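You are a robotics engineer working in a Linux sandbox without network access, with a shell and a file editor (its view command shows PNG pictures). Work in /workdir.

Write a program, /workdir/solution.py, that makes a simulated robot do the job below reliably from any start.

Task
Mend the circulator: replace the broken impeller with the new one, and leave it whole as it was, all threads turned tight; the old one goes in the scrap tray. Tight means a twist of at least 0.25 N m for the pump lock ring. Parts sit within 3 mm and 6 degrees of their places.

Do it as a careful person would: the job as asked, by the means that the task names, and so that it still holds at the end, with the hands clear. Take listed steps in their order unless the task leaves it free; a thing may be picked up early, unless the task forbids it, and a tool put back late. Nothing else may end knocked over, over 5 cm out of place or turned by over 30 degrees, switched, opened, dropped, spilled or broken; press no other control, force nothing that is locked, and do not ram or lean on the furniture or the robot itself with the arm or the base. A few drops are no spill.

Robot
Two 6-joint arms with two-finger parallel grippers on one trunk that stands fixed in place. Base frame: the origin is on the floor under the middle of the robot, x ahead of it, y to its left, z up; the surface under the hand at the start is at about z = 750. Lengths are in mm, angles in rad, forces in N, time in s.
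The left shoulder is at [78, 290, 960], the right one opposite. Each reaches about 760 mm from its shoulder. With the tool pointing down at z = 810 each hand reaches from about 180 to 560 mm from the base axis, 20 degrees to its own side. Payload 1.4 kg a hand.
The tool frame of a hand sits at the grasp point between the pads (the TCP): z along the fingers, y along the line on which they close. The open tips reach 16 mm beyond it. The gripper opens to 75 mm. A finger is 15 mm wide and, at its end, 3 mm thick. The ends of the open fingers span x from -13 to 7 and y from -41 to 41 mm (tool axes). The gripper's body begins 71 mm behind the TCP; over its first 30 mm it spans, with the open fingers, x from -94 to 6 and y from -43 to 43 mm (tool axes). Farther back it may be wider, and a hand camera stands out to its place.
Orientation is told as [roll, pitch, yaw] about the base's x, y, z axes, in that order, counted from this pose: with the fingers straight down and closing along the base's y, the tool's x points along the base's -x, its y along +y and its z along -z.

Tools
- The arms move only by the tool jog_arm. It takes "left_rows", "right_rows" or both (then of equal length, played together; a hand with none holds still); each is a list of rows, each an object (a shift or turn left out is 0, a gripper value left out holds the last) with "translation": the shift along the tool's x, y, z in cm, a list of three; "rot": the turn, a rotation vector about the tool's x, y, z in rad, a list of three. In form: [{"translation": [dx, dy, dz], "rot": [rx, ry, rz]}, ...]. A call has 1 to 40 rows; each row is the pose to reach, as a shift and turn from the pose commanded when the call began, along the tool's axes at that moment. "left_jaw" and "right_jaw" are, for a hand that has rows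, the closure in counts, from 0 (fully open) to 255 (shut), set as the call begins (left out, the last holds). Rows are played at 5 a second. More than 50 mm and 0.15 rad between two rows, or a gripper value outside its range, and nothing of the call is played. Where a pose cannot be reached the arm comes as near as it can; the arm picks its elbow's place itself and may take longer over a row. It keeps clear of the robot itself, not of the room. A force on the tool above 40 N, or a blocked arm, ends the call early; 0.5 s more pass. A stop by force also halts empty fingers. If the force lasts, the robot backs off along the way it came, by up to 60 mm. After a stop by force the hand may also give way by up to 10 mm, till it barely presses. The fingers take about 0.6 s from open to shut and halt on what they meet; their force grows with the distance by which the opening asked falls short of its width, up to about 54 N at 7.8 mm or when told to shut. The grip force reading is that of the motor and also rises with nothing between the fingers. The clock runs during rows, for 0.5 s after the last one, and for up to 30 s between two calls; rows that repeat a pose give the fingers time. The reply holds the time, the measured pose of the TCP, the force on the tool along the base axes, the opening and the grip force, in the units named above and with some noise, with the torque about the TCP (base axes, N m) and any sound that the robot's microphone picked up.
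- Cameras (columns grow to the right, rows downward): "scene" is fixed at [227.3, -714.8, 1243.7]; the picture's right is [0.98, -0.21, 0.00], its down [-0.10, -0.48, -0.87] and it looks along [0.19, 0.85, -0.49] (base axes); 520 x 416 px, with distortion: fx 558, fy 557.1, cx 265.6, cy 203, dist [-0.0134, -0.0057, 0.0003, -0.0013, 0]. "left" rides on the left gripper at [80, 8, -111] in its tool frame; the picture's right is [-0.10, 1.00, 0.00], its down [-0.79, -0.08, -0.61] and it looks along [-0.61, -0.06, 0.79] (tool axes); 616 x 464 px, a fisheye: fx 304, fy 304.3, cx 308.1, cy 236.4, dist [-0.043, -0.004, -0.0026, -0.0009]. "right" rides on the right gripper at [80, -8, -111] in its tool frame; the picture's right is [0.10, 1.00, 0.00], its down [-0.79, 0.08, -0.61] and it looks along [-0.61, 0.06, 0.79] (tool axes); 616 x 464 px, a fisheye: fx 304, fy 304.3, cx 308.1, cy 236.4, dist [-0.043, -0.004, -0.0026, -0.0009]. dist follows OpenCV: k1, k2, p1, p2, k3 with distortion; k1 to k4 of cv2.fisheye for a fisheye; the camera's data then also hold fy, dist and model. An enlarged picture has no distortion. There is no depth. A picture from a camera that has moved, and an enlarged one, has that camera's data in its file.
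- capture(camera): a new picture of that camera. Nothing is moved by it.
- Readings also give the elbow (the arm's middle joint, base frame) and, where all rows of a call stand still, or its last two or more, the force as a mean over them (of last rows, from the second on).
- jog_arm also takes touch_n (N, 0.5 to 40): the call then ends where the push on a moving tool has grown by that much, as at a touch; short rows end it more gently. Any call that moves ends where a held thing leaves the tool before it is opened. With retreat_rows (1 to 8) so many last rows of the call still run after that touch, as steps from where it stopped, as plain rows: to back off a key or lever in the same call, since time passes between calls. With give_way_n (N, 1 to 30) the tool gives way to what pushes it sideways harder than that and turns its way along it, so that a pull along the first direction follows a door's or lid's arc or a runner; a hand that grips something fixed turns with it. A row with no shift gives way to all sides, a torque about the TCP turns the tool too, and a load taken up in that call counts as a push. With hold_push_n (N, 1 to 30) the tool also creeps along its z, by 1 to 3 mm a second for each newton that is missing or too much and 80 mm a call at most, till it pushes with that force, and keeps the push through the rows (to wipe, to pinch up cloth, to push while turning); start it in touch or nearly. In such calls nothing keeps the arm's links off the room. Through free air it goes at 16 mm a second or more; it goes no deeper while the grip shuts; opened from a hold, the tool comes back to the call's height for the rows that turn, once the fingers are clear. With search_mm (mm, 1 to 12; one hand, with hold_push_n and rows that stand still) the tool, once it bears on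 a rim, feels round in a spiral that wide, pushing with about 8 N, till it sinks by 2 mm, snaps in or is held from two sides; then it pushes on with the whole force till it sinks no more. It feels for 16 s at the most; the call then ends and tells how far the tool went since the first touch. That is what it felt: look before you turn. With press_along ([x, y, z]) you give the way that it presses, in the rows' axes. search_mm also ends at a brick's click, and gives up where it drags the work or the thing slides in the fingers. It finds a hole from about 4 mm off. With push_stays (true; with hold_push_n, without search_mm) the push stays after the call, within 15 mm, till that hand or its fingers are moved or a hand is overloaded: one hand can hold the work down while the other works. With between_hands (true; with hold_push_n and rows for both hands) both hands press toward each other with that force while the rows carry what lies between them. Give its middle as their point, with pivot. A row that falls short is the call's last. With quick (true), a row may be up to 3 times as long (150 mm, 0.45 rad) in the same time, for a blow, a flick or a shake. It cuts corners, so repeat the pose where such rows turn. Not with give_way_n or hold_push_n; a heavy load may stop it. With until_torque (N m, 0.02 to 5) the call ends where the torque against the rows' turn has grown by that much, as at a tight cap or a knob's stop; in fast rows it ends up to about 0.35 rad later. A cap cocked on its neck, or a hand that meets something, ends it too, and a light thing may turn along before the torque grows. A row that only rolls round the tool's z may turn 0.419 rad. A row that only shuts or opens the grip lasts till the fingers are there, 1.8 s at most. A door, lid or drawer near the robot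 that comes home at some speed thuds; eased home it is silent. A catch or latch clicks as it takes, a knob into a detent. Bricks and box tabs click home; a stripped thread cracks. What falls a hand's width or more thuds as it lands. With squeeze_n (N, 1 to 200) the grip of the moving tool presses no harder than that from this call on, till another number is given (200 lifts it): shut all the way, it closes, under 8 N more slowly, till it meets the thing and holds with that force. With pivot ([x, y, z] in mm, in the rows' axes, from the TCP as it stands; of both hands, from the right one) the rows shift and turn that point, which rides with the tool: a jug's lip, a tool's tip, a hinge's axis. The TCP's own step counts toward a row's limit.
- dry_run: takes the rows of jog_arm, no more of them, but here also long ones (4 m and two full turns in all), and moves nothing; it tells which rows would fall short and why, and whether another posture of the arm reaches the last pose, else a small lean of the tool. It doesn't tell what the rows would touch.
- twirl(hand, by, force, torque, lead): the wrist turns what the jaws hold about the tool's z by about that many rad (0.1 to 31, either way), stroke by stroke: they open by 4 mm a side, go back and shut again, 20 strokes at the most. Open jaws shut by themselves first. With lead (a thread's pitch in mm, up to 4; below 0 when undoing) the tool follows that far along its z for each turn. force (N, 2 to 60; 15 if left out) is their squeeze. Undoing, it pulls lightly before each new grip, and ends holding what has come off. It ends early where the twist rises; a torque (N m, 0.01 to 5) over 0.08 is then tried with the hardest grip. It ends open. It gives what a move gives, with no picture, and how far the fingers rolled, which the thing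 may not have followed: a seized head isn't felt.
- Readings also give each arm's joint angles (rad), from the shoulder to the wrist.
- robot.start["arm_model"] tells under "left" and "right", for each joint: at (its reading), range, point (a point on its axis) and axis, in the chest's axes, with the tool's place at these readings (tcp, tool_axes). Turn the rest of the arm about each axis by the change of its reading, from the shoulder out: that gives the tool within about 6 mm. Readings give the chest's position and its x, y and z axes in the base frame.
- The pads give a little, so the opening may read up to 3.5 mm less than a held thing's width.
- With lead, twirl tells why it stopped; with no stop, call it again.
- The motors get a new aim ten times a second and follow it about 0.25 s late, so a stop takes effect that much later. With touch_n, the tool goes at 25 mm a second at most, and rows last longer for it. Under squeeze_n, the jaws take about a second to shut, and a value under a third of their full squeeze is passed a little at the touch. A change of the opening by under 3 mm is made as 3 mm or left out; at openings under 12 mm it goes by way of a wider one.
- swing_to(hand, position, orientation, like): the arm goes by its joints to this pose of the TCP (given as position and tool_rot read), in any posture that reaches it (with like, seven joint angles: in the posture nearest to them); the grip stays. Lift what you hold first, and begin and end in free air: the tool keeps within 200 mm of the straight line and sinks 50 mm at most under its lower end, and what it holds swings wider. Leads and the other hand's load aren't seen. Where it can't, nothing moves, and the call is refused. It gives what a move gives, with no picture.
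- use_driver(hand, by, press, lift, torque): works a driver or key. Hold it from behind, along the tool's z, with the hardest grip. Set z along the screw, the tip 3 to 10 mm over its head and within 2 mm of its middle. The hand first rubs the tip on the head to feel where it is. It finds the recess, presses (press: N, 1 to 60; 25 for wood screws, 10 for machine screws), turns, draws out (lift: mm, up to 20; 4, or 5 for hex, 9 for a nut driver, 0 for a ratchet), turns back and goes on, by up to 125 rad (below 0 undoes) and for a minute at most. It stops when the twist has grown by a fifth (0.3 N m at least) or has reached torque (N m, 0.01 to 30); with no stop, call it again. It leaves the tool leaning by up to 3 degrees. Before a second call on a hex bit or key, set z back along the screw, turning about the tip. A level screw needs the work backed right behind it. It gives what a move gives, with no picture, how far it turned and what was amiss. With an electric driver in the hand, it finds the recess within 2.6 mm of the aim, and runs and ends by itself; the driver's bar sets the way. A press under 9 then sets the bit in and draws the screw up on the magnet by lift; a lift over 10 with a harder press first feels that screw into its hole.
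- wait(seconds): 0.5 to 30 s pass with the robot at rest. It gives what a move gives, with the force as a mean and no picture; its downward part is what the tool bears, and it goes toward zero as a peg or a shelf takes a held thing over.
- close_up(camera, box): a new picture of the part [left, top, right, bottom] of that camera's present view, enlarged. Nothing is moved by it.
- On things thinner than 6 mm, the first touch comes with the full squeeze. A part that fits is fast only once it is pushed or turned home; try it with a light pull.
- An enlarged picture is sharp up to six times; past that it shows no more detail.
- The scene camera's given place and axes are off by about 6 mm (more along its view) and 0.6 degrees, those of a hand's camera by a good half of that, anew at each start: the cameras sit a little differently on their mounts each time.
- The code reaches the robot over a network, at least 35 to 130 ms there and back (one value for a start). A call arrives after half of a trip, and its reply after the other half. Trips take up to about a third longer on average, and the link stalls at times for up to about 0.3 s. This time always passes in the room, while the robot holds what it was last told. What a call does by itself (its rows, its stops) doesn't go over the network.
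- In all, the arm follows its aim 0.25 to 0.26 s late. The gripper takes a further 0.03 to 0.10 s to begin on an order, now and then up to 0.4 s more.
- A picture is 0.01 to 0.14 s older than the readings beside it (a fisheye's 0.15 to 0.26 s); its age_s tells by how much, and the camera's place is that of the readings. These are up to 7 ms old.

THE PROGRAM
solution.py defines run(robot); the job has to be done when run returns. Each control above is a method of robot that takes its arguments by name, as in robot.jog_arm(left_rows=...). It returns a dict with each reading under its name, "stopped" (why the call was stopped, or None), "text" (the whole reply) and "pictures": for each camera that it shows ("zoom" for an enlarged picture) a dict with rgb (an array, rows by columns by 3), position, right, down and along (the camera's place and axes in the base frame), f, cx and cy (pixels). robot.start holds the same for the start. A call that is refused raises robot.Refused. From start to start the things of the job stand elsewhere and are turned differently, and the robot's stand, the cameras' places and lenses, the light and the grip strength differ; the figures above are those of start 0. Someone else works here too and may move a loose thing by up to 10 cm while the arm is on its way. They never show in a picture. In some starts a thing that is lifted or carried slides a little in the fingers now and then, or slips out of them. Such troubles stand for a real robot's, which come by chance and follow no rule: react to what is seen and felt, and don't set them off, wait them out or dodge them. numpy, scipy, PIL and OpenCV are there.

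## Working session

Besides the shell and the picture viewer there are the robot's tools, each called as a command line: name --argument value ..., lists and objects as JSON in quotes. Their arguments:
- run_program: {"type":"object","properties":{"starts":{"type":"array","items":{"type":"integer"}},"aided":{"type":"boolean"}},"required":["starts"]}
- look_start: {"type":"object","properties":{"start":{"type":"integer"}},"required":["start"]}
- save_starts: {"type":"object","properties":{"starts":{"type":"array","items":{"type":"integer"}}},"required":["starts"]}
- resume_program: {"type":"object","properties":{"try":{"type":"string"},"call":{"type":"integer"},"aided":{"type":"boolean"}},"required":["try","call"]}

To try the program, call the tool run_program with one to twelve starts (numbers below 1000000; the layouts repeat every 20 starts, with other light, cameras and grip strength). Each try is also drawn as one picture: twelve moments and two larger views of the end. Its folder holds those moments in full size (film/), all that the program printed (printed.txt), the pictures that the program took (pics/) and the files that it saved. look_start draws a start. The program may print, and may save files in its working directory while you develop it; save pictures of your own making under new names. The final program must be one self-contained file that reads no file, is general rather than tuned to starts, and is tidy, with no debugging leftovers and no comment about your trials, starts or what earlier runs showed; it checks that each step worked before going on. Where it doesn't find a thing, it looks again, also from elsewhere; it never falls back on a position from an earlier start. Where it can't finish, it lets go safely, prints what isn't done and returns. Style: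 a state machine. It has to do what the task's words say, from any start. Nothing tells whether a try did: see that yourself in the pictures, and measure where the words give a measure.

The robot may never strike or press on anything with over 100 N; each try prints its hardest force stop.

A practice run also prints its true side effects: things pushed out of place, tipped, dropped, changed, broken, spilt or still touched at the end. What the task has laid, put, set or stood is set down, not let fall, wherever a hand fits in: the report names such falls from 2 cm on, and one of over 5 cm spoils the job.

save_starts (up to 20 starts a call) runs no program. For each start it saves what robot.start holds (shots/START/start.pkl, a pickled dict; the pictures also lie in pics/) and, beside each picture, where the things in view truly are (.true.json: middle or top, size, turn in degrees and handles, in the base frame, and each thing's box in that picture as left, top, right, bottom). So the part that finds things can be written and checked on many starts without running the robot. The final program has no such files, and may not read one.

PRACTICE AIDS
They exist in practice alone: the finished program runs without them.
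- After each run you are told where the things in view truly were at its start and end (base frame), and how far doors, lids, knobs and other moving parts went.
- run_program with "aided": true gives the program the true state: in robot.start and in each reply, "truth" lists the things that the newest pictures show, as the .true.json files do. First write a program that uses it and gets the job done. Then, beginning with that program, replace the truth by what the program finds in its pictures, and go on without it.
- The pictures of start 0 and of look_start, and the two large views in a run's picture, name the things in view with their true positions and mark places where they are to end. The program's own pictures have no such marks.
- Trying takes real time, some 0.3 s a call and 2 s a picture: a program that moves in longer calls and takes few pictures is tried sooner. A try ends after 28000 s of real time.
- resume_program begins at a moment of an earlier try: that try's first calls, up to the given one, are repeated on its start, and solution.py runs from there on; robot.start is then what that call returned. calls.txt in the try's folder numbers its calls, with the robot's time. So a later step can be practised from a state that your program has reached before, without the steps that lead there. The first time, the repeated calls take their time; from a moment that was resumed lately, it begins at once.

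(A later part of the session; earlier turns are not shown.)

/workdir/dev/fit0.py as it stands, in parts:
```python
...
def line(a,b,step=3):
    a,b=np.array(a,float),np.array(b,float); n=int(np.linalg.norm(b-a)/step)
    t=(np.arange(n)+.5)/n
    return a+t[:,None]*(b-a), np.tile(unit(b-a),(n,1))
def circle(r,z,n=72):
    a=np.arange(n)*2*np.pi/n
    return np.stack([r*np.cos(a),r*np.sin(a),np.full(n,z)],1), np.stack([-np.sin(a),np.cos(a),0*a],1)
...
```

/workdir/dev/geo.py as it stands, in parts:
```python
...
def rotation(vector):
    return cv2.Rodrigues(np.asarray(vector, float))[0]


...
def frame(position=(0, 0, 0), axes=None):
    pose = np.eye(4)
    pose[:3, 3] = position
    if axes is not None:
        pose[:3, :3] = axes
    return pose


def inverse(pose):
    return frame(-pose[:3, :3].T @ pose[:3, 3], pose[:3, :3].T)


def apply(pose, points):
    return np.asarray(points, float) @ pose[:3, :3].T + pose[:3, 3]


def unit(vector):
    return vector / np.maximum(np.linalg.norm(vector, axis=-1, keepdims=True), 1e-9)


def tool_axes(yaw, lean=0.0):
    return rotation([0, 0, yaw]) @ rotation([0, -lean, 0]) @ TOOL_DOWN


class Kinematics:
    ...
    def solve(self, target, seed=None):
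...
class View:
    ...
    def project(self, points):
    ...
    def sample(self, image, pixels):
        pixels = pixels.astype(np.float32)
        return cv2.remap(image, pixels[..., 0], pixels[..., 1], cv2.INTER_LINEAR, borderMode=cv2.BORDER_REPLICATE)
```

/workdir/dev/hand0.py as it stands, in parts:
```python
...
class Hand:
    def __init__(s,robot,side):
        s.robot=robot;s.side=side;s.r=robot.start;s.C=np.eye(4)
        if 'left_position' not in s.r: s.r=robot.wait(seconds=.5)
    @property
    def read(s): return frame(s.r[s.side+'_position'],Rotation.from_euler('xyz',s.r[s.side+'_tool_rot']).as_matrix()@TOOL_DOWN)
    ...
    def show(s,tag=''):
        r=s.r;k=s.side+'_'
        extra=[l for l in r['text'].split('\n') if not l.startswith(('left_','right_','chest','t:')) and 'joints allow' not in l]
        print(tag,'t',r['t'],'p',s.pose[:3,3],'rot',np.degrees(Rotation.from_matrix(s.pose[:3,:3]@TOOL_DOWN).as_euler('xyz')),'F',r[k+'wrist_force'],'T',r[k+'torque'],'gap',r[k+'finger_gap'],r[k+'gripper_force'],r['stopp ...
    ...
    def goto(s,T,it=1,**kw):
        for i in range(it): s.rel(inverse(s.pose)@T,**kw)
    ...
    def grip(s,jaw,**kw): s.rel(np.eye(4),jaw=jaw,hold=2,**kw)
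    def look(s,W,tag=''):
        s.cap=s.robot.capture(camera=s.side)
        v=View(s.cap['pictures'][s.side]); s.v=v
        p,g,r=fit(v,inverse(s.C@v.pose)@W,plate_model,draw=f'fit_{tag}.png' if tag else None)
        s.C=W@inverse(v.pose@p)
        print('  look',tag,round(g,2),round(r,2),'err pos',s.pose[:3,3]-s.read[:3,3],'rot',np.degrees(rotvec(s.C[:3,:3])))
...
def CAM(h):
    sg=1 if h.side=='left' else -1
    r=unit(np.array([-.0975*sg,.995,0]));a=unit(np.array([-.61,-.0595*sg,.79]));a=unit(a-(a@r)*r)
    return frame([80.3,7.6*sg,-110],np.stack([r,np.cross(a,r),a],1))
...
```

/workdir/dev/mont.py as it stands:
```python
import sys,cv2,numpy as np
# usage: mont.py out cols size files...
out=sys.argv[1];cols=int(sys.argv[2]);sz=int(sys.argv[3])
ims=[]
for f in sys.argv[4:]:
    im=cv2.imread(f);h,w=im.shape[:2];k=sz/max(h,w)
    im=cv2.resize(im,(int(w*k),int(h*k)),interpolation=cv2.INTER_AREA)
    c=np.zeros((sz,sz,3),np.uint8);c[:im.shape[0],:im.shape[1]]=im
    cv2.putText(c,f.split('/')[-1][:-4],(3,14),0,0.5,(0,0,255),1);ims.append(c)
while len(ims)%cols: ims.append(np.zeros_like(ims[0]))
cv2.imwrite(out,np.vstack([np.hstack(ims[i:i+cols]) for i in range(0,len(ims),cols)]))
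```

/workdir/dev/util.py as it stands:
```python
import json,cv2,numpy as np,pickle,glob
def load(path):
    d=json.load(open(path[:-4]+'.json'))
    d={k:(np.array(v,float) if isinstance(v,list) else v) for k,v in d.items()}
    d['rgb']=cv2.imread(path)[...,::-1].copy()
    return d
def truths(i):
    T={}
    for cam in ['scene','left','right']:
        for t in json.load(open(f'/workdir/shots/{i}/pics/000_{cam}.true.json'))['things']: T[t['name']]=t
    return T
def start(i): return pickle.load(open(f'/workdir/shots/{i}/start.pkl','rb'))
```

View /tmp/m.png

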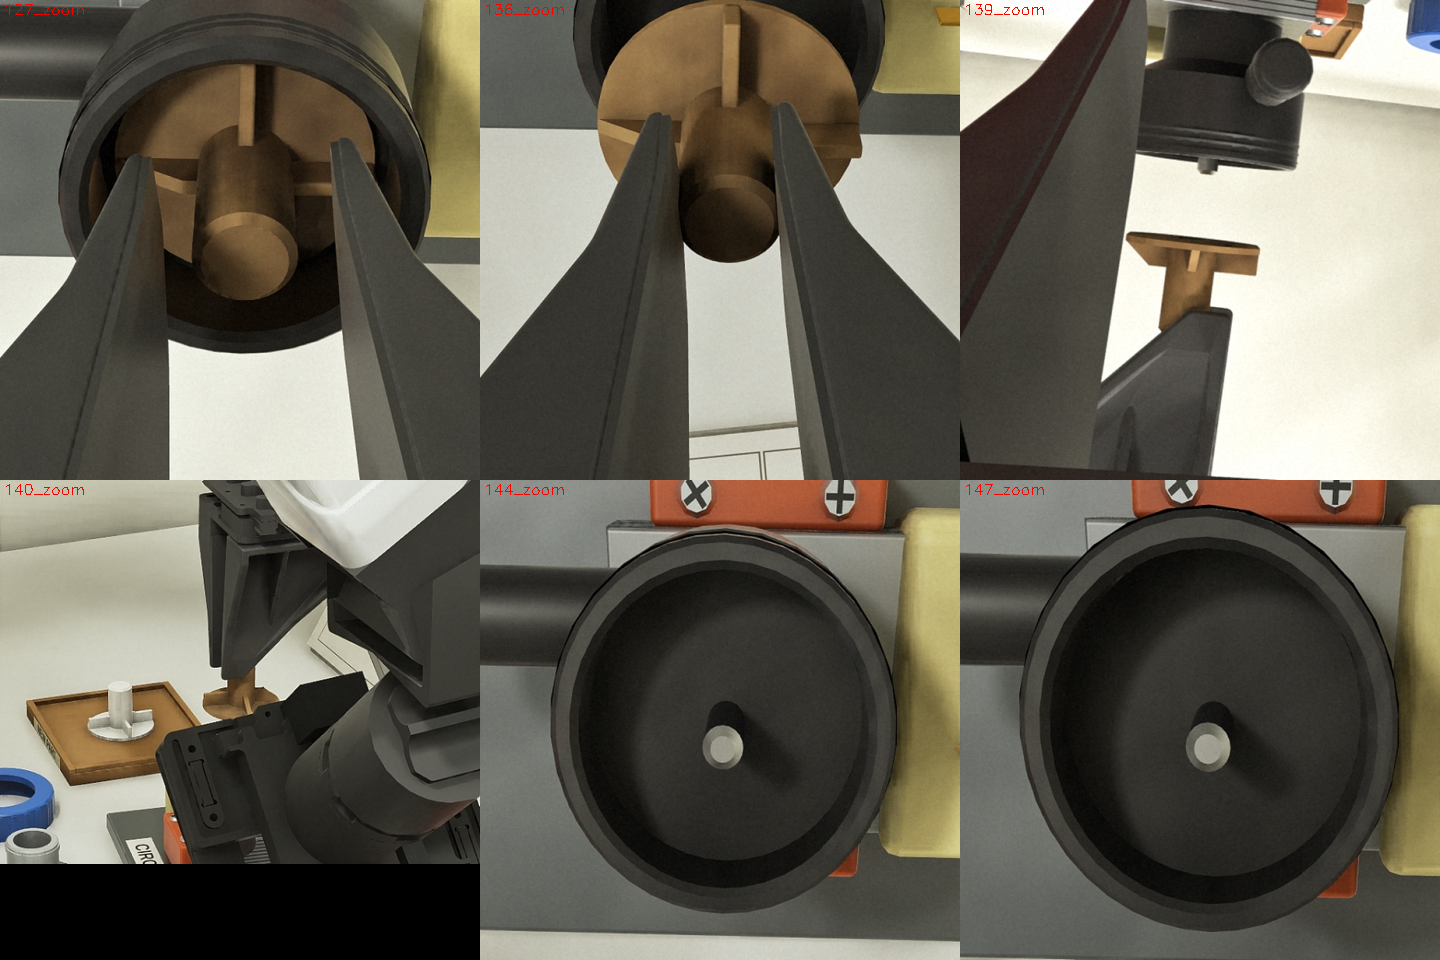

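```bash
cd /workdir; cat > dev/e3.py <<'E'
def run(robot):
    L=Hand(robot,'left');Rr=Hand(robot,'right')
    L.goto(frame([300,230,860],rotation([0,0,0])@tool_axes(0,0)))
    for jaw in (0,128,255):
        L.grip(jaw);L.grip(jaw);L.show();robot.capture(camera='left')
        robot.close_up(camera='left',box=[180,150,430,400])
    L.grip(0)
    robot.close_up(camera='left',box=[190,180,270,260]);robot.close_up(camera='left',box=[345,170,425,250])
    Rr.goto(frame([300,-200,900],tool_axes(0,0)))
    robot.close_up(camera='scene',box=[130,100,400,370])
E
cat dev/geo.py dev/fit0.py dev/hand0.py dev/e3.py > solution.py
cat > /tmp/a.py <<'E'
import sys; sys.path.insert(0,'/workdir/dev')
from util import *
exec(open('dev/geo.py').read())
ims=[]
for i in range(20):
    s=start(i); v=View(s['pictures']['left'])
    X,Y=np.mgrid[650:100:-2.5,500:-400:-2.5]
    P=np.stack([X,Y,X*0+750],-1)
    im=v.sample(v.rgb,v.project(apply(inverse(v.pose),P))).astype(np.uint8)
    for x in (200,300,400,500): cv2.line(im,(0,int((650-x)/2.5)),(400,int((650-x)/2.5)),(0,200,0),1)
    for y in (300,): cv2.ellipse(im,(int((500-y)/2.5),int(590/2.5)),(200,200),0,0,360,(0,0,255),1); cv2.ellipse(im,(int((500+y)/2.5),int(590/2.5)),(200,200),0,0,360,(255,0,0),1)
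    cv2.putText(im,str(i),(5,25),0,0.8,(255,0,0),2);ims.append(im)
cv2.imwrite('/tmp/m2.png',np.vstack([np.hstack(ims[r*5:r*5+5]) for r in range(4)])[...,::-1])
E
python3 /tmp/a.py
```

```text
(no output)
```

run_program --starts '[0]'

```text
start 0: the program ran to its end; ended at 15 s after 18 calls; force stops 0; side effects: none; picture: runs/009_start0/film.png
truly, at the start (base frame, mm): circulator motor middle [446.0, -18.0, 792.0], turned -93.0 degrees; new impeller middle [429.0, 208.0, 772.0], turned 146.0 degrees; pump cover middle [446.0, -18.0, 841.0], turned -93.0 degrees; pump lock ring middle [446.0, -18.0, 828.0], turned -93.0 degrees; scrap top [438.0, -187.0, 754.0], turned -84.0 degrees; impeller board middle [414.0, 181.0, 755.0], turned -79.0 degrees; scrap tray middle [438.0, -187.0, 764.0], turned -84.0 degrees; circulator leaflet middle [638.0, 35.0, 883.0], turned -85.0 degrees
truly, at the end (base frame, mm): circulator motor middle [446.0, -18.0, 792.0], turned -93.0 degrees; new impeller middle [429.0, 208.0, 772.0], turned 146.0 degrees; pump cover middle [446.0, -18.0, 841.0], turned -93.0 degrees; pump lock ring middle [446.0, -18.0, 828.0], turned -93.0 degrees; scrap top [438.0, -187.0, 754.0], turned -84.0 degrees; impeller board middle [414.0, 181.0, 755.0], turned -79.0 degrees; scrap tray middle [438.0, -187.0, 764.0], turned -84.0 degrees; circulator leaflet middle [638.0, 35.0, 883.0], turned -85.0 degrees
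 t 4.9 p [301.3 229.5 861.5] rot [ 0.29 -0.4   0.  ] F [0.1, -0.6, 0.3] T [0.0, 0.04, 0.03] gap 75.0 0.0 None []
 t 7.8 p [300.7 229.7 860.9] rot [ 0.11 -0.11  0.  ] F [0.0, -0.3, 0.0] T [0.05, -0.03, 0.01] gap 37.0 0.0 None []
 t 10.7 p [300.9 229.5 860.8] rot [ 0.   -0.11 -0.11] F [-0.8, -0.6, -0.1] T [-0.01, 0.0, -0.01] gap 0.0 41.4 None []
```

```bash
cd /workdir; python3 dev/mont.py /tmp/m.png 3 616 $(ls runs/009_start0/pics/*zoom.png | tail -6); grep -o '"f".*' runs/009_start0/pics/*zoom.json
```

```text
runs/009_start0/pics/005_zoom.json:"f": 611.6, "cx": 316.8, "cy": 202.2, "age_s": 0.221}
runs/009_start0/pics/010_zoom.json:"f": 611.6, "cx": 316.8, "cy": 202.2, "age_s": 0.221}
runs/009_start0/pics/015_zoom.json:"f": 611.6, "cx": 316.8, "cy": 202.2, "age_s": 0.208}
runs/009_start0/pics/017_zoom.json:"f": 2108.6, "cx": 882.1, "cy": 431.0, "age_s": 0.221}
runs/009_start0/pics/018_zoom.json:"f": 2098.8, "cx": -256.7, "cy": 505.7, "age_s": 0.218}
runs/009_start0/pics/020_zoom.json:"f": 859.0, "cx": 260.5, "cy": 159.1, "age_s": 0.088}
```

View /tmp/m.png

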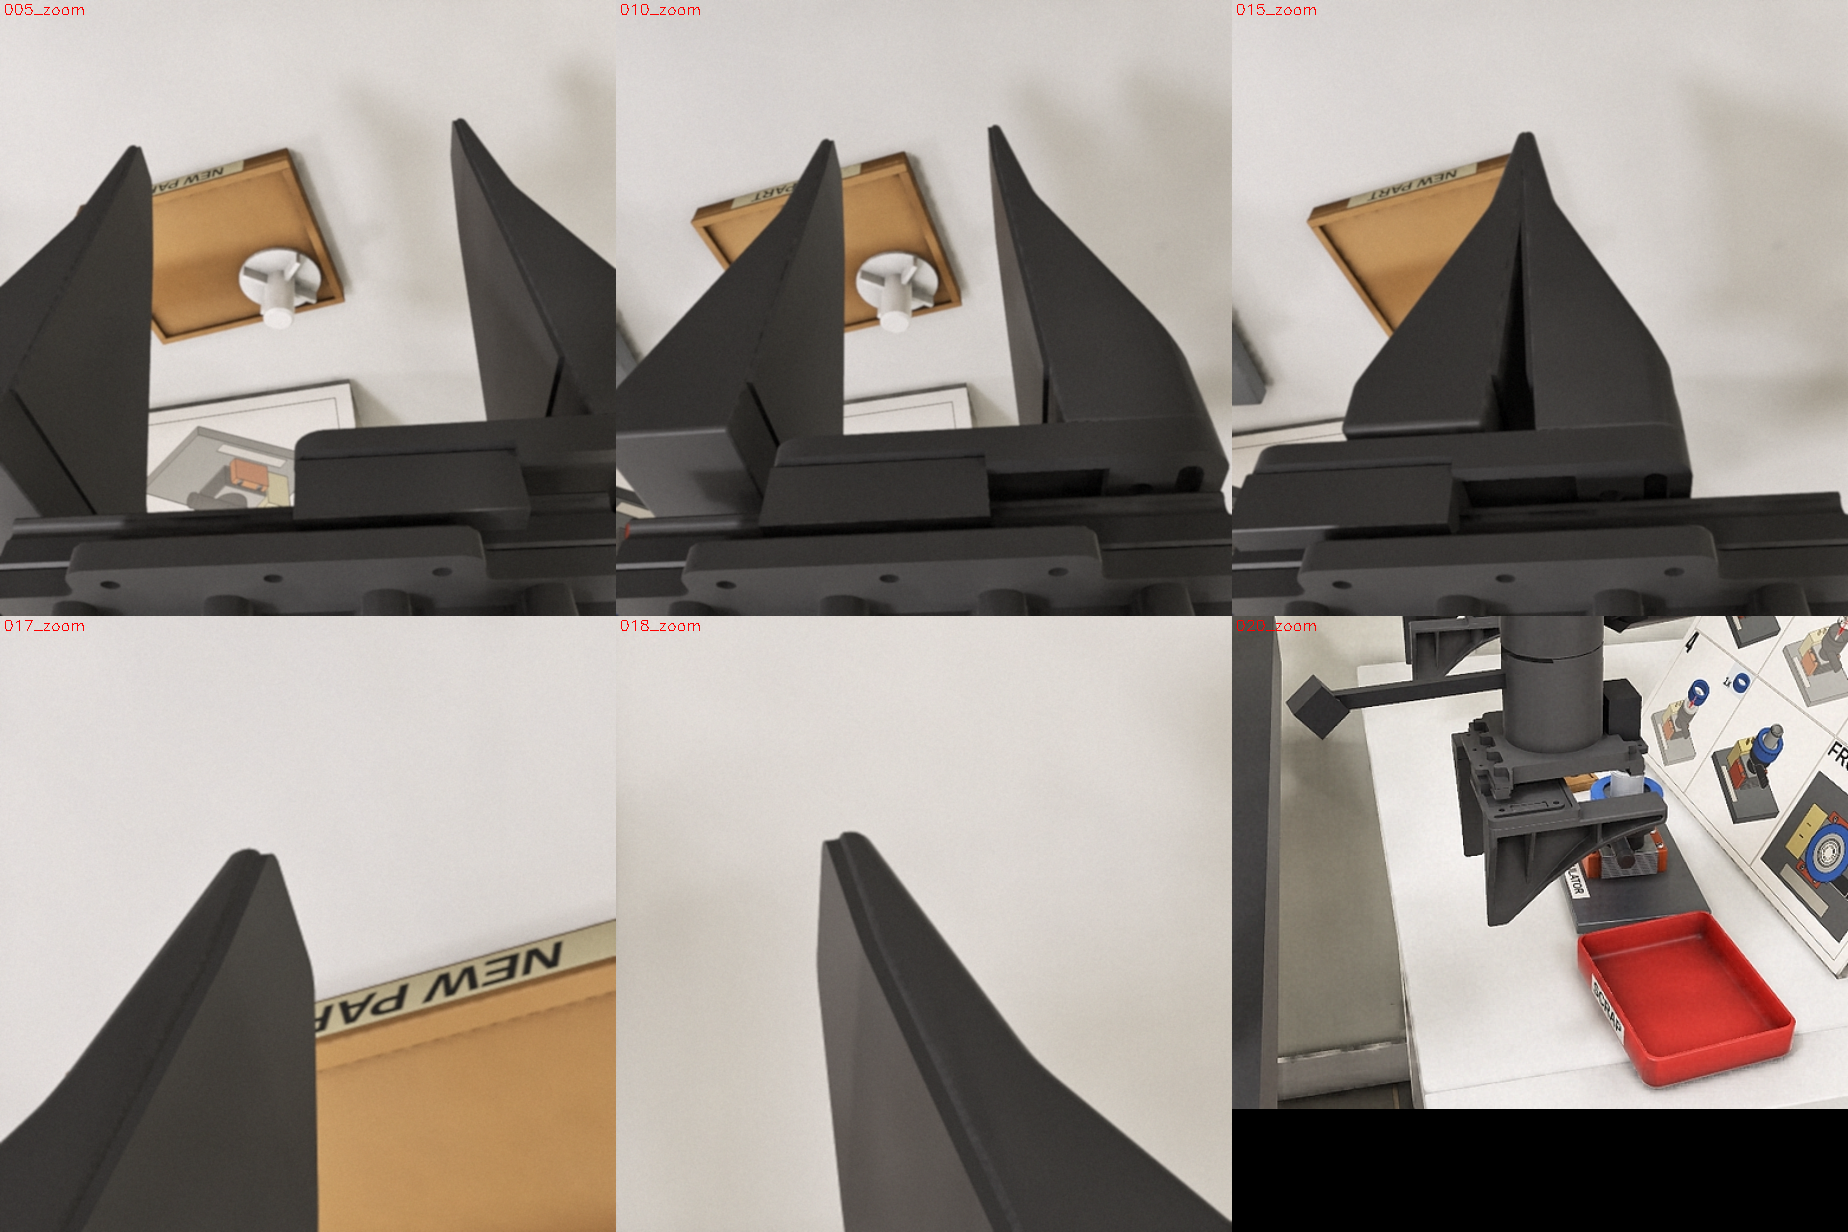

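View /tmp/m2.png

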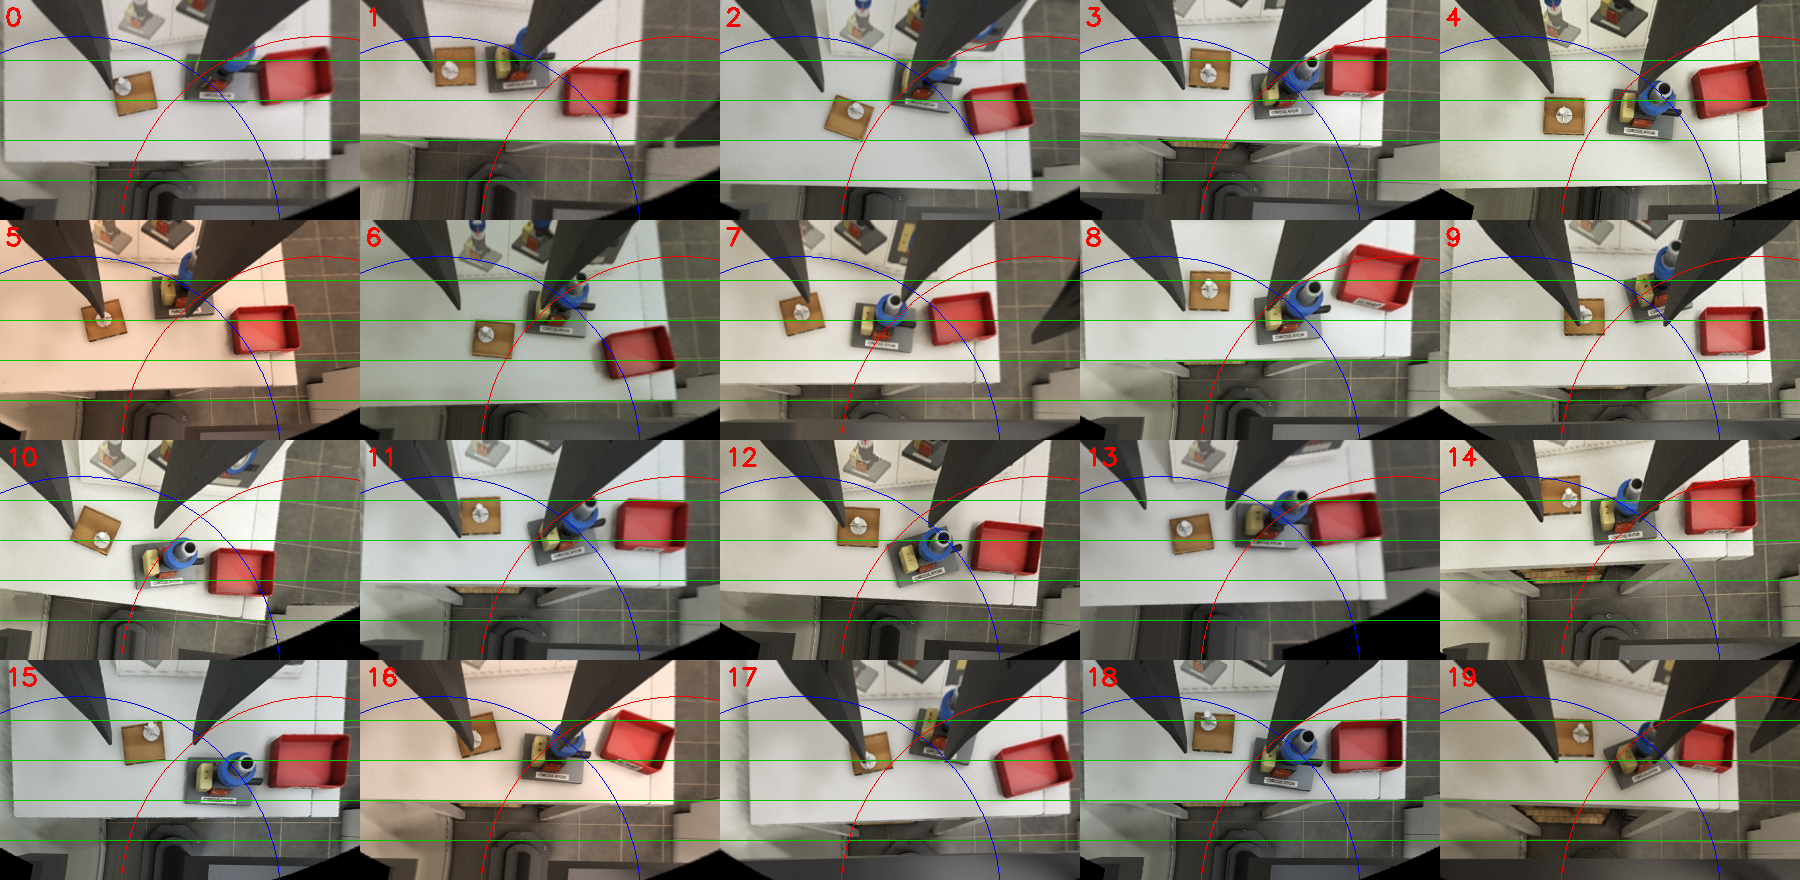

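```bash
cd /workdir; cat > /tmp/a.py <<'E'
import sys; sys.path.insert(0,'/workdir/dev')
from util import *
exec(open('dev/geo.py').read()); exec(open('dev/hand0.py').read())
class H: side='left'
C=CAM(H)
def ray(f,u):
    p=load(f'runs/009_start0/pics/{f}_zoom.png'); return C[:3,:3]@unit(np.array([(u[0]-p['cx'])/p['f'],(u[1]-p['cy'])/p['f'],1]))
def tri(obs):
    A=np.zeros((3,3));b=np.zeros(3)
    for f,u,dy in obs:
        d=ray(f,u);M=np.eye(3)-np.outer(d,d);A+=M;b+=M@(C[:3,3]-[0,dy,0])
    X=np.linalg.solve(A,b)
    return X,[round(np.linalg.norm(np.cross(ray(f,u),X+[0,dy,0]-C[:3,3])),2) for f,u,dy in obs]
print('tip',tri([('017',(272,238),-37.5),('018',(208,226),37.5)]))
print('tipback',tri([('017',(314,364),-37.5),('018',(201,344),37.5)]))
for name,obs in dict(
 Aouter=[('017',(46,486),-37.5),('010',(160,210),-18.5),('015',(258,205),0)],
 Bouter=[('018',(415,438),37.5),('010',(418,190),18.5),('015',(323,200),0)],
 Abase=[('010',(111,426),-18.5),('015',(250,423),0)],
 Abase2=[('005',(12,390),-37.5),('010',(134,383),-18.5),('015',(262,376),0)],
 Bbase2=[('005',(560,356),37.5),('010',(428,362),18.5)],
 Bouter2=[('010',(570,360),18.5),('015',(440,367),0)],
 ).items(): print(name,tri(obs))
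o=tri([('017',(272,238),-37.5),('018',(208,226),37.5)])[0][1]
for f,u,y in (('005',(146,510),-37.5),('005',(152,250),-37.5),('005',(153,300),-37.5),('005',(488,420),37.5),('005',(457,230),37.5),('017',(318,615),-37.5),('018',(229,615),37.5),('017',(90,615),-37.5),('018',(380,615),37.5)):
    d=ray(f,u);print(f,u,C[:3,3]+d*(y+o-C[1,3])/d[1])
E
python3 /tmp/a.py
```

```text
tip (array([ 4.7 , -5.36, 15.28]), [np.float64(0.1), np.float64(0.1)])
tipback (array([-5.93, -5.34, 15.71]), [np.float64(0.45), np.float64(0.45)])
Aouter (array([  7.43, -11.61, -14.65]), [np.float64(0.46), np.float64(0.86), np.float64(0.44)])
Bouter (array([  6.06,   1.7 , -12.7 ]), [np.float64(0.26), np.float64(0.36), np.float64(0.39)])
Abase (array([ 10.56,  -7.92, -64.74]), [np.float64(0.3), np.float64(0.3)])
Abase2 (array([  7.42,  -7.64, -55.46]), [np.float64(0.17), np.float64(0.28), np.float64(0.16)])
Bbase2 (array([  5.3 ,  -1.82, -53.48]), [np.float64(0.14), np.float64(0.14)])
Bouter2 (array([  5.48,  18.26, -54.51]), [np.float64(0.06), np.float64(0.06)])
005 (146, 510) [-50.85 -42.86 -45.45]
005 (152, 250) [-17.18 -42.86   2.13]
005 (153, 300) [-25.44 -42.86  -6.88]
005 (488, 420) [-37.35  32.14 -36.67]
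005 (457, 230) [-19.16  32.14   3.47]
017 (318, 615) [-18.66 -42.86   1.7 ]
018 (229, 615) [-18.97  32.14   1.74]
017 (90, 615) [  6.73 -42.86 -25.6 ]
018 (380, 615) [ 10.16  32.14 -31.86]
```

```bash
cd /workdir; cat > dev/p1_geometry.py <<'E'
"""Replaces the circulator's impeller.

The arms' readings are only good to some millimetres and degrees, so every grasp and every
insertion is aimed by fitting outlines of the known parts to pictures from the hand's camera.
Lengths are in mm and angles in rad; a pose is a 4 x 4 matrix.
"""
from dataclasses import dataclass

import cv2
import numpy as np
from scipy.spatial.transform import Rotation

UP = np.array([0.0, 0.0, 1.0])
TOOL_DOWN = np.diag([-1.0, 1.0, -1.0])


# ---------------------------------------------------------------- geometry

def rotation(vector):
    return cv2.Rodrigues(np.asarray(vector, float))[0]


def rotvec(matrix):
    return Rotation.from_matrix(matrix).as_rotvec()


def frame(position=(0, 0, 0), axes=None):
    pose = np.eye(4)
    pose[:3, 3] = position
    if axes is not None:
        pose[:3, :3] = axes
    return pose


def inverse(pose):
    return frame(-pose[:3, :3].T @ pose[:3, 3], pose[:3, :3].T)


def apply(pose, points):
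    return np.asarray(points, float) @ pose[:3, :3].T + pose[:3, 3]


def norm(vector):
    return np.linalg.norm(vector, axis=-1)


def unit(vector):
    vector = np.asarray(vector, float)
    return vector / np.maximum(norm(vector), 1e-9)[..., None]


def wrap(angle):
    return (angle + np.pi) % (2 * np.pi) - np.pi


def angle_between(a, b):
    return np.arctan2(norm(np.cross(a, b)), np.dot(a, b))


def aligning(a, b):
    """The smallest rotation that takes direction a to direction b."""
    return rotation(unit(np.cross(a, b)) * angle_between(a, b))


def turned(pose, turn, point):
    """The pose after a rotation about a point."""
    return frame(point - turn @ point, turn) @ pose


def raised(pose, height):
    return frame(height * UP) @ pose


def tool_axes(yaw, lean=0.0):
    """Fingers down, leaning away from the camera's side about the line on which they close."""
    return rotation([0, 0, yaw]) @ rotation([0, -lean, 0]) @ TOOL_DOWN


E
cat > dev/p2_solids.py <<'E'
# ---------------------------------------------------------------- solids and their outlines

LIGHT, DARK, BLUE, RED, YELLOW, ANY = range(6)


def marks(points, tangents, outwards, colour):
    """Outline points as rows: place, tangent, the side on which the colour ends, the colour."""
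    columns = [np.broadcast_to(part, points.shape) for part in (points, tangents, outwards)]
    return np.column_stack(columns + [np.full(len(points), colour)])


def segment(start, end, outward, colour, spacing=2.0):
    start, end = np.asarray(start, float), np.asarray(end, float)
    count = max(1, int(norm(end - start) / spacing))
    share = (np.arange(count)[:, None] + 0.5) / count
    return marks(start + share * (end - start), unit(end - start), outward, colour)


def span_within(start, way, low, high):
    """The part of the rays start + t * way that lies between two bounds."""
    way = np.where(np.abs(way) < 1e-9, 1e-9, way)
    first, second = (low - start) / way, (high - start) / way
    return np.minimum(first, second), np.maximum(first, second)


@dataclass
class Box:
    low: tuple
    high: tuple
    colour: int = None
    bevel: float = 0.0

    def outline(self, eye):
        bounds = np.array([np.add(self.low, self.bevel), np.subtract(self.high, self.bevel)])
        axes, rows = np.eye(3), []
        for along in range(3):
            u, v = (along + 1) % 3, (along + 2) % 3
            for i, j in ((0, 0), (0, 1), (1, 0), (1, 1)):
                start, end = bounds.copy()
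                start[u] = end[u] = bounds[i, u]
                start[v] = end[v] = bounds[j, v]
                faces = np.array([(2 * i - 1) * axes[u], (2 * j - 1) * axes[v]])
                if np.prod(faces @ (eye - start)) < 0 and end[along] - start[along] > 2:
                    outward = unit(np.cross(axes[along], eye - start))
                    outward *= np.sign(outward @ faces.sum(0))
                    rows.append(segment(start + self.bevel * outward, end + self.bevel * outward,
                                        outward, self.colour))
        return np.vstack(rows)

    def hides(self, points, eye):
        inset = 0.2 + 0.4 * self.bevel
        enter, leave = span_within(points, eye - points, np.add(self.low, inset), np.subtract(self.high, inset))
        return np.maximum(enter.max(1), 0) < np.minimum(leave.min(1), 1)


@dataclass
class Tube:
    inner: float
    outer: float
    bottom: float
    top: float
    colour: int = None
    creases: bool = False

    def outline(self, eye):
        rows = []
        for radius, side in ((self.outer, 1), (self.inner, -1)):
            angles = np.linspace(0, 2 * np.pi, int(3 * radius) + 20, endpoint=False)
            radial = np.column_stack([np.cos(angles), np.sin(angles), 0 * angles])
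            for height, end in ((self.top, 1), (self.bottom, -1)) if radius else ():
                points = radius * radial + height * UP
                wall_seen = side * ((eye - points) * radial).sum(1) > 0
                end_seen = end * (eye[2] - height) > 0
                rim = marks(points, np.cross(UP, radial), side * radial + end * UP, self.colour)
                rows.append(rim[wall_seen != end_seen])
                if self.creases and end_seen:
                    rim[:, 9] = ANY
                    rows.append(rim[wall_seen])
        if norm(eye[:2]) > self.outer and self.top - self.bottom > 4:
            for side in (1, -1):
                angle = np.arctan2(eye[1], eye[0]) + side * np.arccos(self.outer / norm(eye[:2]))
                foot = self.outer * np.array([np.cos(angle), np.sin(angle), 0])
                rows.append(segment(foot + self.bottom * UP, foot + self.top * UP, foot, self.colour))
        return np.vstack(rows)

    def hides(self, points, eye):
        way = eye - points
        enter, leave = span_within(points[:, 2], way[:, 2], self.bottom + 0.1, self.top - 0.1)
        enter, leave = np.maximum(enter, 0), np.minimum(leave, 1)
        closest = -(points[:, :2] * way[:, :2]).sum(1) / np.maximum((way[:, :2] ** 2).sum(1), 1e-9)
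        shares = np.stack([enter, leave, np.clip(closest, enter, leave)])
        radii = norm(points[:, :2] + shares[..., None] * way[:, :2])
        return (enter < leave) & (radii[2] < self.outer - 0.1) & (radii[:2].max(0) > self.inner + 0.1)


@dataclass
class Wedge:
    """A convex solid: the points p with normals @ p <= offsets."""
    normals: np.ndarray
    offsets: np.ndarray
    colour: int = None

    def hides(self, points, eye):
        enter, leave = span_within(points @ self.normals.T, (eye - points) @ self.normals.T, -1e6, self.offsets)
        return np.maximum(enter.max(1), 0) < np.minimum(leave.min(1), 1)


@dataclass
class Lines:
    """Marks that lie on a surface and hide nothing."""
    rows: np.ndarray
    colour: int = ANY

    def outline(self, eye):
        return self.rows

    def hides(self, points, eye):
        return np.zeros(len(points), bool)


def visible_outline(solids, pose, others=()):
    """The outline of solids at a pose in the camera's frame; others are (solids, pose) in the way."""
    eye = inverse(pose)[:3, 3]
    rows = np.vstack([solid.outline(eye) for solid in solids if solid.colour is not None])
    for group, place in ((solids, pose), *others):
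        points, eye = apply(inverse(place) @ pose, rows[:, :3]), inverse(place)[:3, 3]
        rows = rows[~np.any([solid.hides(points, eye) for solid in group], axis=0)]
    return rows


E
cat > dev/p3_view.py <<'E'
# ---------------------------------------------------------------- pictures

@dataclass
class Fit:
    pose: np.ndarray
    share: float
    count: int
    spread: np.ndarray


class View:
    """One picture with its camera model. Poses given to its methods are in the camera's frame."""

    def __init__(self, picture):
        self.rgb = picture['rgb'].astype(np.float32)
        axes = np.stack([picture['right'], picture['down'], picture['along']], 1)
        self.pose = frame(picture['position'], Rotation.from_matrix(axes).as_matrix())
        self.focal = np.array([picture['f'], picture.get('fy', picture['f'])])
        self.centre = np.array([picture['cx'], picture['cy']])
        self.size = np.array(self.rgb.shape[1::-1])
        self.fisheye = picture.get('model') == 'fisheye'
        self.dist = np.array(picture.get('dist', [0, 0]), float)

    def project(self, points):
        points = np.asarray(points, float)
        if self.fisheye:
            radius = np.maximum(norm(points[..., :2]), 1e-9)
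            angle = np.minimum(np.arctan2(radius, points[..., 2]), 1.5)
            bent = angle * np.polyval(np.r_[self.dist[::-1], 1], angle ** 2)
            plane = points[..., :2] * (bent / radius)[..., None]
        else:
            plane = points[..., :2] / np.maximum(points[..., 2:], 1e-3)
            square = np.minimum((plane ** 2).sum(-1, keepdims=True), 1)
            plane = plane * (1 + self.dist[0] * square + self.dist[1] * square ** 2)
        return plane * self.focal + self.centre

    def shows(self, pixels, margin=3):
        inside = ((pixels > margin) & (pixels < self.size - 1 - margin)).all(-1)
        return inside & (norm((pixels - self.centre) / self.focal) < 0.97) if self.fisheye else inside

    @staticmethod
    def sample(image, pixels):
        pixels = pixels.astype(np.float32)
        return cv2.remap(image, pixels[..., 0], pixels[..., 1], cv2.INTER_LINEAR, borderMode=cv2.BORDER_REPLICATE)

    @staticmethod
    def channels(rgb):
        """How much of each outline colour there is, scaled so that 1 is a clear difference."""
        red, green, blue = np.moveaxis(rgb, -1, 0)
        level = (red + green + blue) / 3 + 15
        light = 5 * np.log(level)
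        return np.stack([light, -light, 5 * (blue - red) / level, 5 * (red - green) / level,
                         12 * (green - blue) / level, 3 * light], -1)

    def trace(self, rows, pose):
        """Pixels of the outline points that lie in the picture, with their outward normals."""
        rows = rows[self.shows(self.project(apply(pose, rows[:, :3])))]
        pixels = self.project(apply(pose, rows[:, :3]))
        along, outward = (self.project(apply(pose, rows[:, :3] + 0.05 * rows[:, k:k + 3])) - pixels for k in (3, 6))
        normals = unit(along[:, ::-1] * [1, -1])
        return rows, pixels, normals * np.sign((normals * outward).sum(1))[:, None]

    def slopes(self, blur):
        smooth = self.channels(cv2.GaussianBlur(self.rgb, (0, 0), blur))
        return np.stack(np.gradient(smooth, axis=(1, 0)), -1) * 2.5 * blur

    def agreement(self, slopes, rows, pixels, normals):
        """Mean support, from 0 to 1, of the picture for outline points at these pixels."""
        column, row = np.moveaxis(np.clip(np.round(pixels), 0, self.size - 1).astype(int), -1, 0)
        colours = rows[:, 9].astype(int)
        slope = slopes[row, column, colours]
        drop = -(slope * normals).sum(-1)
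        drop = np.where(colours == ANY, np.abs(drop), np.maximum(drop, 0))
        return ((drop / np.hypot(norm(slope), 0.6)) ** 3).mean(-1)

    def shifted(self, solids, pose, others, reach):
        """Slides the outline over the picture by up to reach (rad) and returns the best pose and its score."""
        rows, pixels, normals = self.trace(visible_outline(solids, pose, others), pose)
        if len(rows) < 20:
            return pose, 0.0
        middle = apply(pose, rows[:, :3].mean(0))
        step = max(1.5, reach * self.focal[0] / 22)
        steps = np.arange(-22, 23) * step
        steps = steps[np.abs(steps) <= reach * self.focal[0] + step]
        shifts = np.stack(np.meshgrid(steps, steps), -1).reshape(-1, 1, 2)
        pick = slice(None, None, max(1, len(rows) // 200))
        scores = self.agreement(self.slopes(step), rows[pick], pixels[pick] + shifts, normals[pick])
        across = unit(np.cross(np.eye(3)[:2], middle))
        gain = (self.project(middle + 0.1 * across) - self.project(middle)).T / 0.1
        moved = middle + np.linalg.solve(gain, shifts[scores.argmax(), 0]) @ across
        return frame(unit(moved) * norm(middle) - middle) @ pose, scores.max()

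    def edges(self, rows, pixels, normals, reach):
        """Offsets along the normals at which edges of the right colour lie, and their strengths."""
        offsets = np.arange(-reach - 2, reach + 2.1, 0.5)
        strips = self.sample(cv2.GaussianBlur(self.rgb, (0, 0), 0.8), pixels[:, None] + offsets[:, None] * normals[:, None])
        colours = rows[:, 9].astype(int)
        values = self.channels(strips)[np.arange(len(rows)), :, colours]
        drop = values[:, :-8] - values[:, 8:]
        drop = np.where(colours[:, None] == ANY, np.abs(drop), drop)
        steep = norm(strips[:, 5:-1] - strips[:, 1:-5])
        before, here, after = steep[:, :-2], steep[:, 1:-1], steep[:, 2:]
        peak = (here >= before) & (here > after) & (drop > 0.5)
        fine = 0.25 * (before - after) / np.minimum(before - 2 * here + after, -1e-6)
        return offsets[4:-4] + np.where(peak, fine, 0), peak * np.tanh(drop / 2)

    def fit(self, solids, pose, others=(), slack=(10, 0.06), reach=8):
        """Refines a pose on the picture's edges; slack is how far (mm, rad) the guess may be off."""
        guess, scale = pose, np.repeat(slack, 3)
        tolerance = 0.7 if self.fisheye else 1.2
        for width in np.geomspace(reach, 2 * tolerance, 5):
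            rows, pixels, normals = self.trace(visible_outline(solids, pose, others), pose)
            if len(rows) < 20:
                return Fit(guess, 0.0, 0, scale)
            offsets, strength = self.edges(rows, pixels, normals, np.ceil(1.5 * width))
            for sigma in np.geomspace(width, width / 3, 4):
                now = self.project(apply(pose, rows[:, :3]))
                misses = offsets - ((now - pixels) * normals).sum(1)[:, None]
                support = strength * np.exp(-0.5 * (misses / sigma) ** 2)
                best = np.arange(len(rows)), support.argmax(1)
                miss, weight = misses[best], 0.3 * support[best] / max(sigma / 2, tolerance / 2) ** 2
                probes = [pose @ frame(step[:3], rotation(step[3:])) for step in np.diag(scale) * 1e-4]
                jacobian = np.stack([((self.project(apply(probe, rows[:, :3])) - now) * normals).sum(1) / 1e-4
                                     for probe in probes], 1)
                back = inverse(pose) @ guess
                information = jacobian.T @ (weight[:, None] * jacobian) + np.eye(6)
                pull = np.r_[back[:3, 3], cv2.Rodrigues(back[:3, :3])[0][:, 0]] / scale
                step = scale * np.linalg.solve(information, jacobian.T @ (weight * miss) + pull)
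                pose = pose @ frame(step[:3], rotation(step[3:]))
        matched = (np.abs(miss) < tolerance) & (weight > 0)
        self.debug = (rows, now, normals, miss, matched, weight)
        return Fit(pose, matched.mean(), matched.sum(), scale * np.sqrt(np.diag(np.linalg.inv(information))))


E
cat >> dev/util.py <<'E'
def overlay(v,scale=2,crop=None,size=None,text=''):
    rows,now,normals,miss,matched,weight=v.debug
    im=cv2.resize(v.rgb.astype(np.uint8),None,fx=scale,fy=scale,interpolation=cv2.INTER_CUBIC)
    for p,k in zip(now,matched): cv2.circle(im,tuple(int(round(x)) for x in (p+.5)*scale-.5),1,(0,255,0) if k else (255,0,255),-1)
    if crop:
        c=((now.min(0)+now.max(0))/2*scale).astype(int);h=int(np.ptp(now,axis=0).max()*scale/2+crop)
        im=cv2.getRectSubPix(im,(2*h,2*h),(float(c[0]),float(c[1])))
    if size: im=cv2.resize(im,(size,size),interpolation=cv2.INTER_AREA)
    cv2.putText(im,text,(3,16),0,.55,(255,0,0),2)
    return im
def sheet(ims,cols,out='/tmp/m.png'):
    ims=list(ims)
    while len(ims)%cols: ims.append(np.zeros_like(ims[0]))
    cv2.imwrite(out,np.vstack([np.hstack(ims[i:i+cols]) for i in range(0,len(ims),cols)])[...,::-1])
np.set_printoptions(precision=2,suppress=True,linewidth=200)
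E
cat > /tmp/a.py <<'E'
import sys; sys.path.insert(0,'/workdir/dev')
from util import *
for f in ('p1_geometry','p2_solids','p3_view'): exec(open(f'dev/{f}.py').read())
def label(x,y0,y1,z):
    return Lines(np.vstack([segment((-x,y,z),(x,y,z),(0,s,0),LIGHT) for y,s in ((y0,-1),(y1,1))]+[segment((s*x,y0,z),(s*x,y1,z),(s,0,0),LIGHT,1) for s in (-1,1)]))
S=[Box((-75,-55,0),(75,55,8),DARK,1),label(40.5,-51.5,-37.5,8),Tube(0,26,55,80),Box((-50,-35,8),(25,35,36))]
W=frame([373,4,750],rotation([0,0,np.radians(-97)]))
ims=[];out={}
for f in sorted(glob.glob('runs/007_start4/pics/*left.png'))+sorted(glob.glob('runs/008_start4/pics/*left.png')):
    v=View(load(f)); p=inverse(v.pose)@W
    p,s=v.shifted(S,p,(),.12); F=v.fit(S,p)
    print(f[5:8],f[-12:],round(s,2),round(F.share,2),F.count,F.spread[:3],np.degrees(F.spread[3:]),inverse(F.pose)[:3,3]); out[f]=F.pose
pickle.dump(out,open('/tmp/poses.pkl','wb'))
E
python3 /tmp/a.py; ls runs/007_start4/pics/*zoom.png runs/008_start4/pics/*zoom.png | cut -c6-8,22-25| tr '\n' ' '
```

```text
007 080_left.png 0.62 0.97 332 [0.08 0.06 0.2 ] [0.22 0.23 0.07] [  1.21 -73.45 257.91]
007 084_left.png 0.6 0.93 312 [0.07 0.06 0.17] [0.19 0.22 0.06] [  2.23 -79.17 235.71]
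007 088_left.png 0.61 0.91 300 [0.08 0.06 0.15] [0.19 0.21 0.06] [  2.67 -80.5  212.32]
007 092_left.png 0.61 0.95 322 [0.07 0.07 0.19] [0.21 0.23 0.07] [  3.64 -80.14 252.25]
007 099_left.png 0.26 0.22 71 [0.32 0.61 0.48] [0.36 0.46 0.42] [ -23.73 -177.41  155.1 ]
007 102_left.png 0.41 0.39 126 [0.1  0.3  0.28] [0.3  0.25 0.14] [ -14.67 -189.11  183.55]
007 106_left.png 0.53 0.91 333 [0.08 0.04 0.19] [0.31 0.22 0.06] [ -2.15 -29.02 232.23]
007 109_left.png 0.49 0.74 251 [0.09 0.08 0.24] [0.33 0.33 0.08] [-46.12 -63.57 224.09]
007 112_left.png 0.6 1.0 345 [0.07 0.05 0.17] [0.19 0.18 0.06] [ 37.54 -54.52 233.13]
007 116_left.png 0.6 0.96 325 [0.07 0.06 0.17] [0.19 0.2  0.06] [  2.87 -73.3  233.11]
007 119_left.png 0.59 0.92 305 [0.08 0.06 0.15] [0.19 0.22 0.06] [  2.21 -79.84 219.02]
008 123_left.png 0.6 0.98 326 [0.07 0.06 0.15] [0.16 0.17 0.06] [  2.44 -79.33 218.99]
008 126_left.png 0.6 0.97 321 [0.07 0.05 0.13] [0.14 0.16 0.05] [  2.18 -80.02 204.3 ]
008 135_left.png 0.6 0.98 332 [0.07 0.06 0.18] [0.19 0.2  0.06] [  3.   -79.28 243.21]
008 143_left.png 0.54 0.91 332 [0.09 0.05 0.22] [0.33 0.27 0.07] [ -3.8  -38.4  255.77]
008 146_left.png 0.47 0.91 332 [0.09 0.04 0.19] [0.32 0.24 0.06] [ -6.22 -28.38 237.56]
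007077_ 007081_ 007085_ 007093_ 007094_ 007103_ 007107_ 007110_ 007113_ 007117_ 007120_ 008121_ 008124_ 008127_ 008136_ 008139_ 008140_ 008144_ 008147_ 
```

```bash
cd /workdir; cat > dev/bundle.py <<'E'
from scipy.spatial import cKDTree
def bundle(views,poses,makers,prm,free,others=None,rounds=((8,3),(5,1.5),(3,1),(2,.7)),posefree=1.0):
    """views[i] sees makers[i](prm) at poses[i]"""
    others=others or [()]*len(views)
    for reach,sig in rounds:
        H=np.eye(len(free))*.3;g=np.zeros(len(free));keep=[];tot=[]
        for i,v in enumerate(views):
            k=1 if v.fisheye else 2
            S=makers[i](prm);rows,px,n=v.trace(visible_outline(S,poses[i],others[i]),poses[i])
            off,st=v.edges(rows,px,n,reach*k);sup=st*np.exp(-.5*(off/(sig*k))**2);j=np.arange(len(rows)),sup.argmax(1)
            miss,w=off[j],sup[j]/k**2
            eye=inverse(poses[i])[:3,3]
            J=[]
            for name in free:
                q=dict(prm);q[name]+=.02
                r2=np.vstack([s.outline(eye) for s in makers[i](q) if s.colour is not None])
                d,idx=cKDTree(np.c_[r2[:,:3],r2[:,3:6]*5,r2[:,9]*50]).query(np.c_[rows[:,:3],rows[:,3:6]*5,rows[:,9]*50])
                dv=r2[idx,:3]-rows[:,:3]; dv-=rows[:,3:6]*(dv*rows[:,3:6]).sum(1)[:,None]
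                dv[norm(dv)>.06]=0
                J.append(((v.project(apply(poses[i],rows[:,:3]+dv))-px)*n).sum(1)/.02)
            J=np.array(J).T
            B=np.stack([((v.project(apply(poses[i]@frame(s[:3],rotation(s[3:]/100)),rows[:,:3]))-px)*n).sum(1)/1e-3 for s in np.eye(6)*1e-3],1)
            Hb=B.T@(w[:,None]*B)+np.eye(6)*posefree;Hab=J.T@(w[:,None]*B);gb=B.T@(w*miss)
            H+=J.T@(w[:,None]*J)-Hab@np.linalg.solve(Hb,Hab.T);g+=J.T@(w*miss)-Hab@np.linalg.solve(Hb,gb);keep.append((Hb,Hab,gb))
            v.debug=(rows,px,n,miss,(abs(miss)<.7*k)&(w>0),w);tot.append(v.debug[4].mean())
        x=np.linalg.solve(H,g)
        for name,d in zip(free,x): prm[name]+=d
        for i,(Hb,Hab,gb) in enumerate(keep):
            s=np.linalg.solve(Hb,gb-Hab.T@x);poses[i]=poses[i]@frame(s[:3],rotation(s[3:]/100))
    sd=.4*np.sqrt(np.diag(np.linalg.inv(H)))
    print(' '.join(f'{k}={prm[k]:.2f}({s:.2f})' for k,s in zip(free,sd)),np.round(tot,2))
E
cat > /tmp/a.py <<'E'
import sys; sys.path.insert(0,'/workdir/dev')
from util import *
for f in ('p1_geometry','p2_solids','p3_view','bundle'): exec(open(f'dev/{f}.py').read())
P=pickle.load(open('/tmp/poses.pkl','rb'))
def label(x,y0,y1,z):
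    return Lines(np.vstack([segment((-x,y,z),(x,y,z),(0,s,0),LIGHT) for y,s in ((y0,-1),(y1,1))]+[segment((s*x,y0,z),(s*x,y1,z),(s,0,0),LIGHT,1) for s in (-1,1)]))
prm=dict(lx=40.5,ly0=-51.5,ly1=-37.5,cx=18,cy0=25,cy1=34,cz=38,yx0=-47,yx1=-25,yy=26,yz=44,hr=26,hz0=60,hz1=80,sx=25,sy=25,sz=36,pz=8,ir=22.8,yb=4,cb=1.5)
def mk(p):
    return [Box((-75,-55,0),(75,55,p['pz']),DARK,1),label(p['lx'],p['ly0'],p['ly1'],p['pz']),Tube(21.5,p['hr'],p['hz0'],p['hz1'],DARK),Tube(0,21.5,60,66),Tube(0,17,36,60),
      Box((-p['sx'],-p['sy'],8),(p['sx'],p['sy'],p['sz'])),Box((-p['cx'],-p['cy1'],8),(p['cx'],-p['cy0'],p['cz']),RED,p['cb']),Box((-p['cx'],p['cy0'],8),(p['cx'],p['cy1'],p['cz']),RED,p['cb']),
      Box((p['yx0'],-p['yy'],8),(p['yx1'],p['yy'],p['yz']),YELLOW,p['yb']),Box((20,-20,60),(64,-4,76))]
views=[];poses=[]
for f,p in P.items():
    n=int(f[-12:-9])
    if n in (99,102,84,88,92,80): continue
    views.append(View(load(f)));poses.append(p)
    z=f[:-12]+'%03d_zoom.png'%(n+1)
    if n in(106,109,112,116,143): views.append(View(load(z)));poses.append(p)
free=[k for k in prm if k not in('sx','sy','sz','ir','pz','hr','yb','cb')]
bundle(views,poses,[mk]*len(views),prm,free,rounds=((10,5),(8,4),(8,3),(5,1.5),(3,1),(2,.7)))
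sheet([overlay(v,3 if v.fisheye else 1,10,600) for v in views[:6]],3)
E
python3 /tmp/a.py
```

```text
lx=40.14(0.02) ly0=-51.43(0.02) ly1=-37.28(0.02) cx=14.20(0.04) cy0=23.65(0.73) cy1=33.90(0.03) cz=34.85(0.27) yx0=-54.85(0.03) yx1=-25.02(0.06) yy=26.89(0.02) yz=42.38(0.08) hz0=53.21(0.10) hz1=75.06(0.05) [0.85 0.81 0.48 0.26 0.86 0.64 0.86 0.64 0.83 0.85 0.84 0.8  0.79 0.7  0.85]
```

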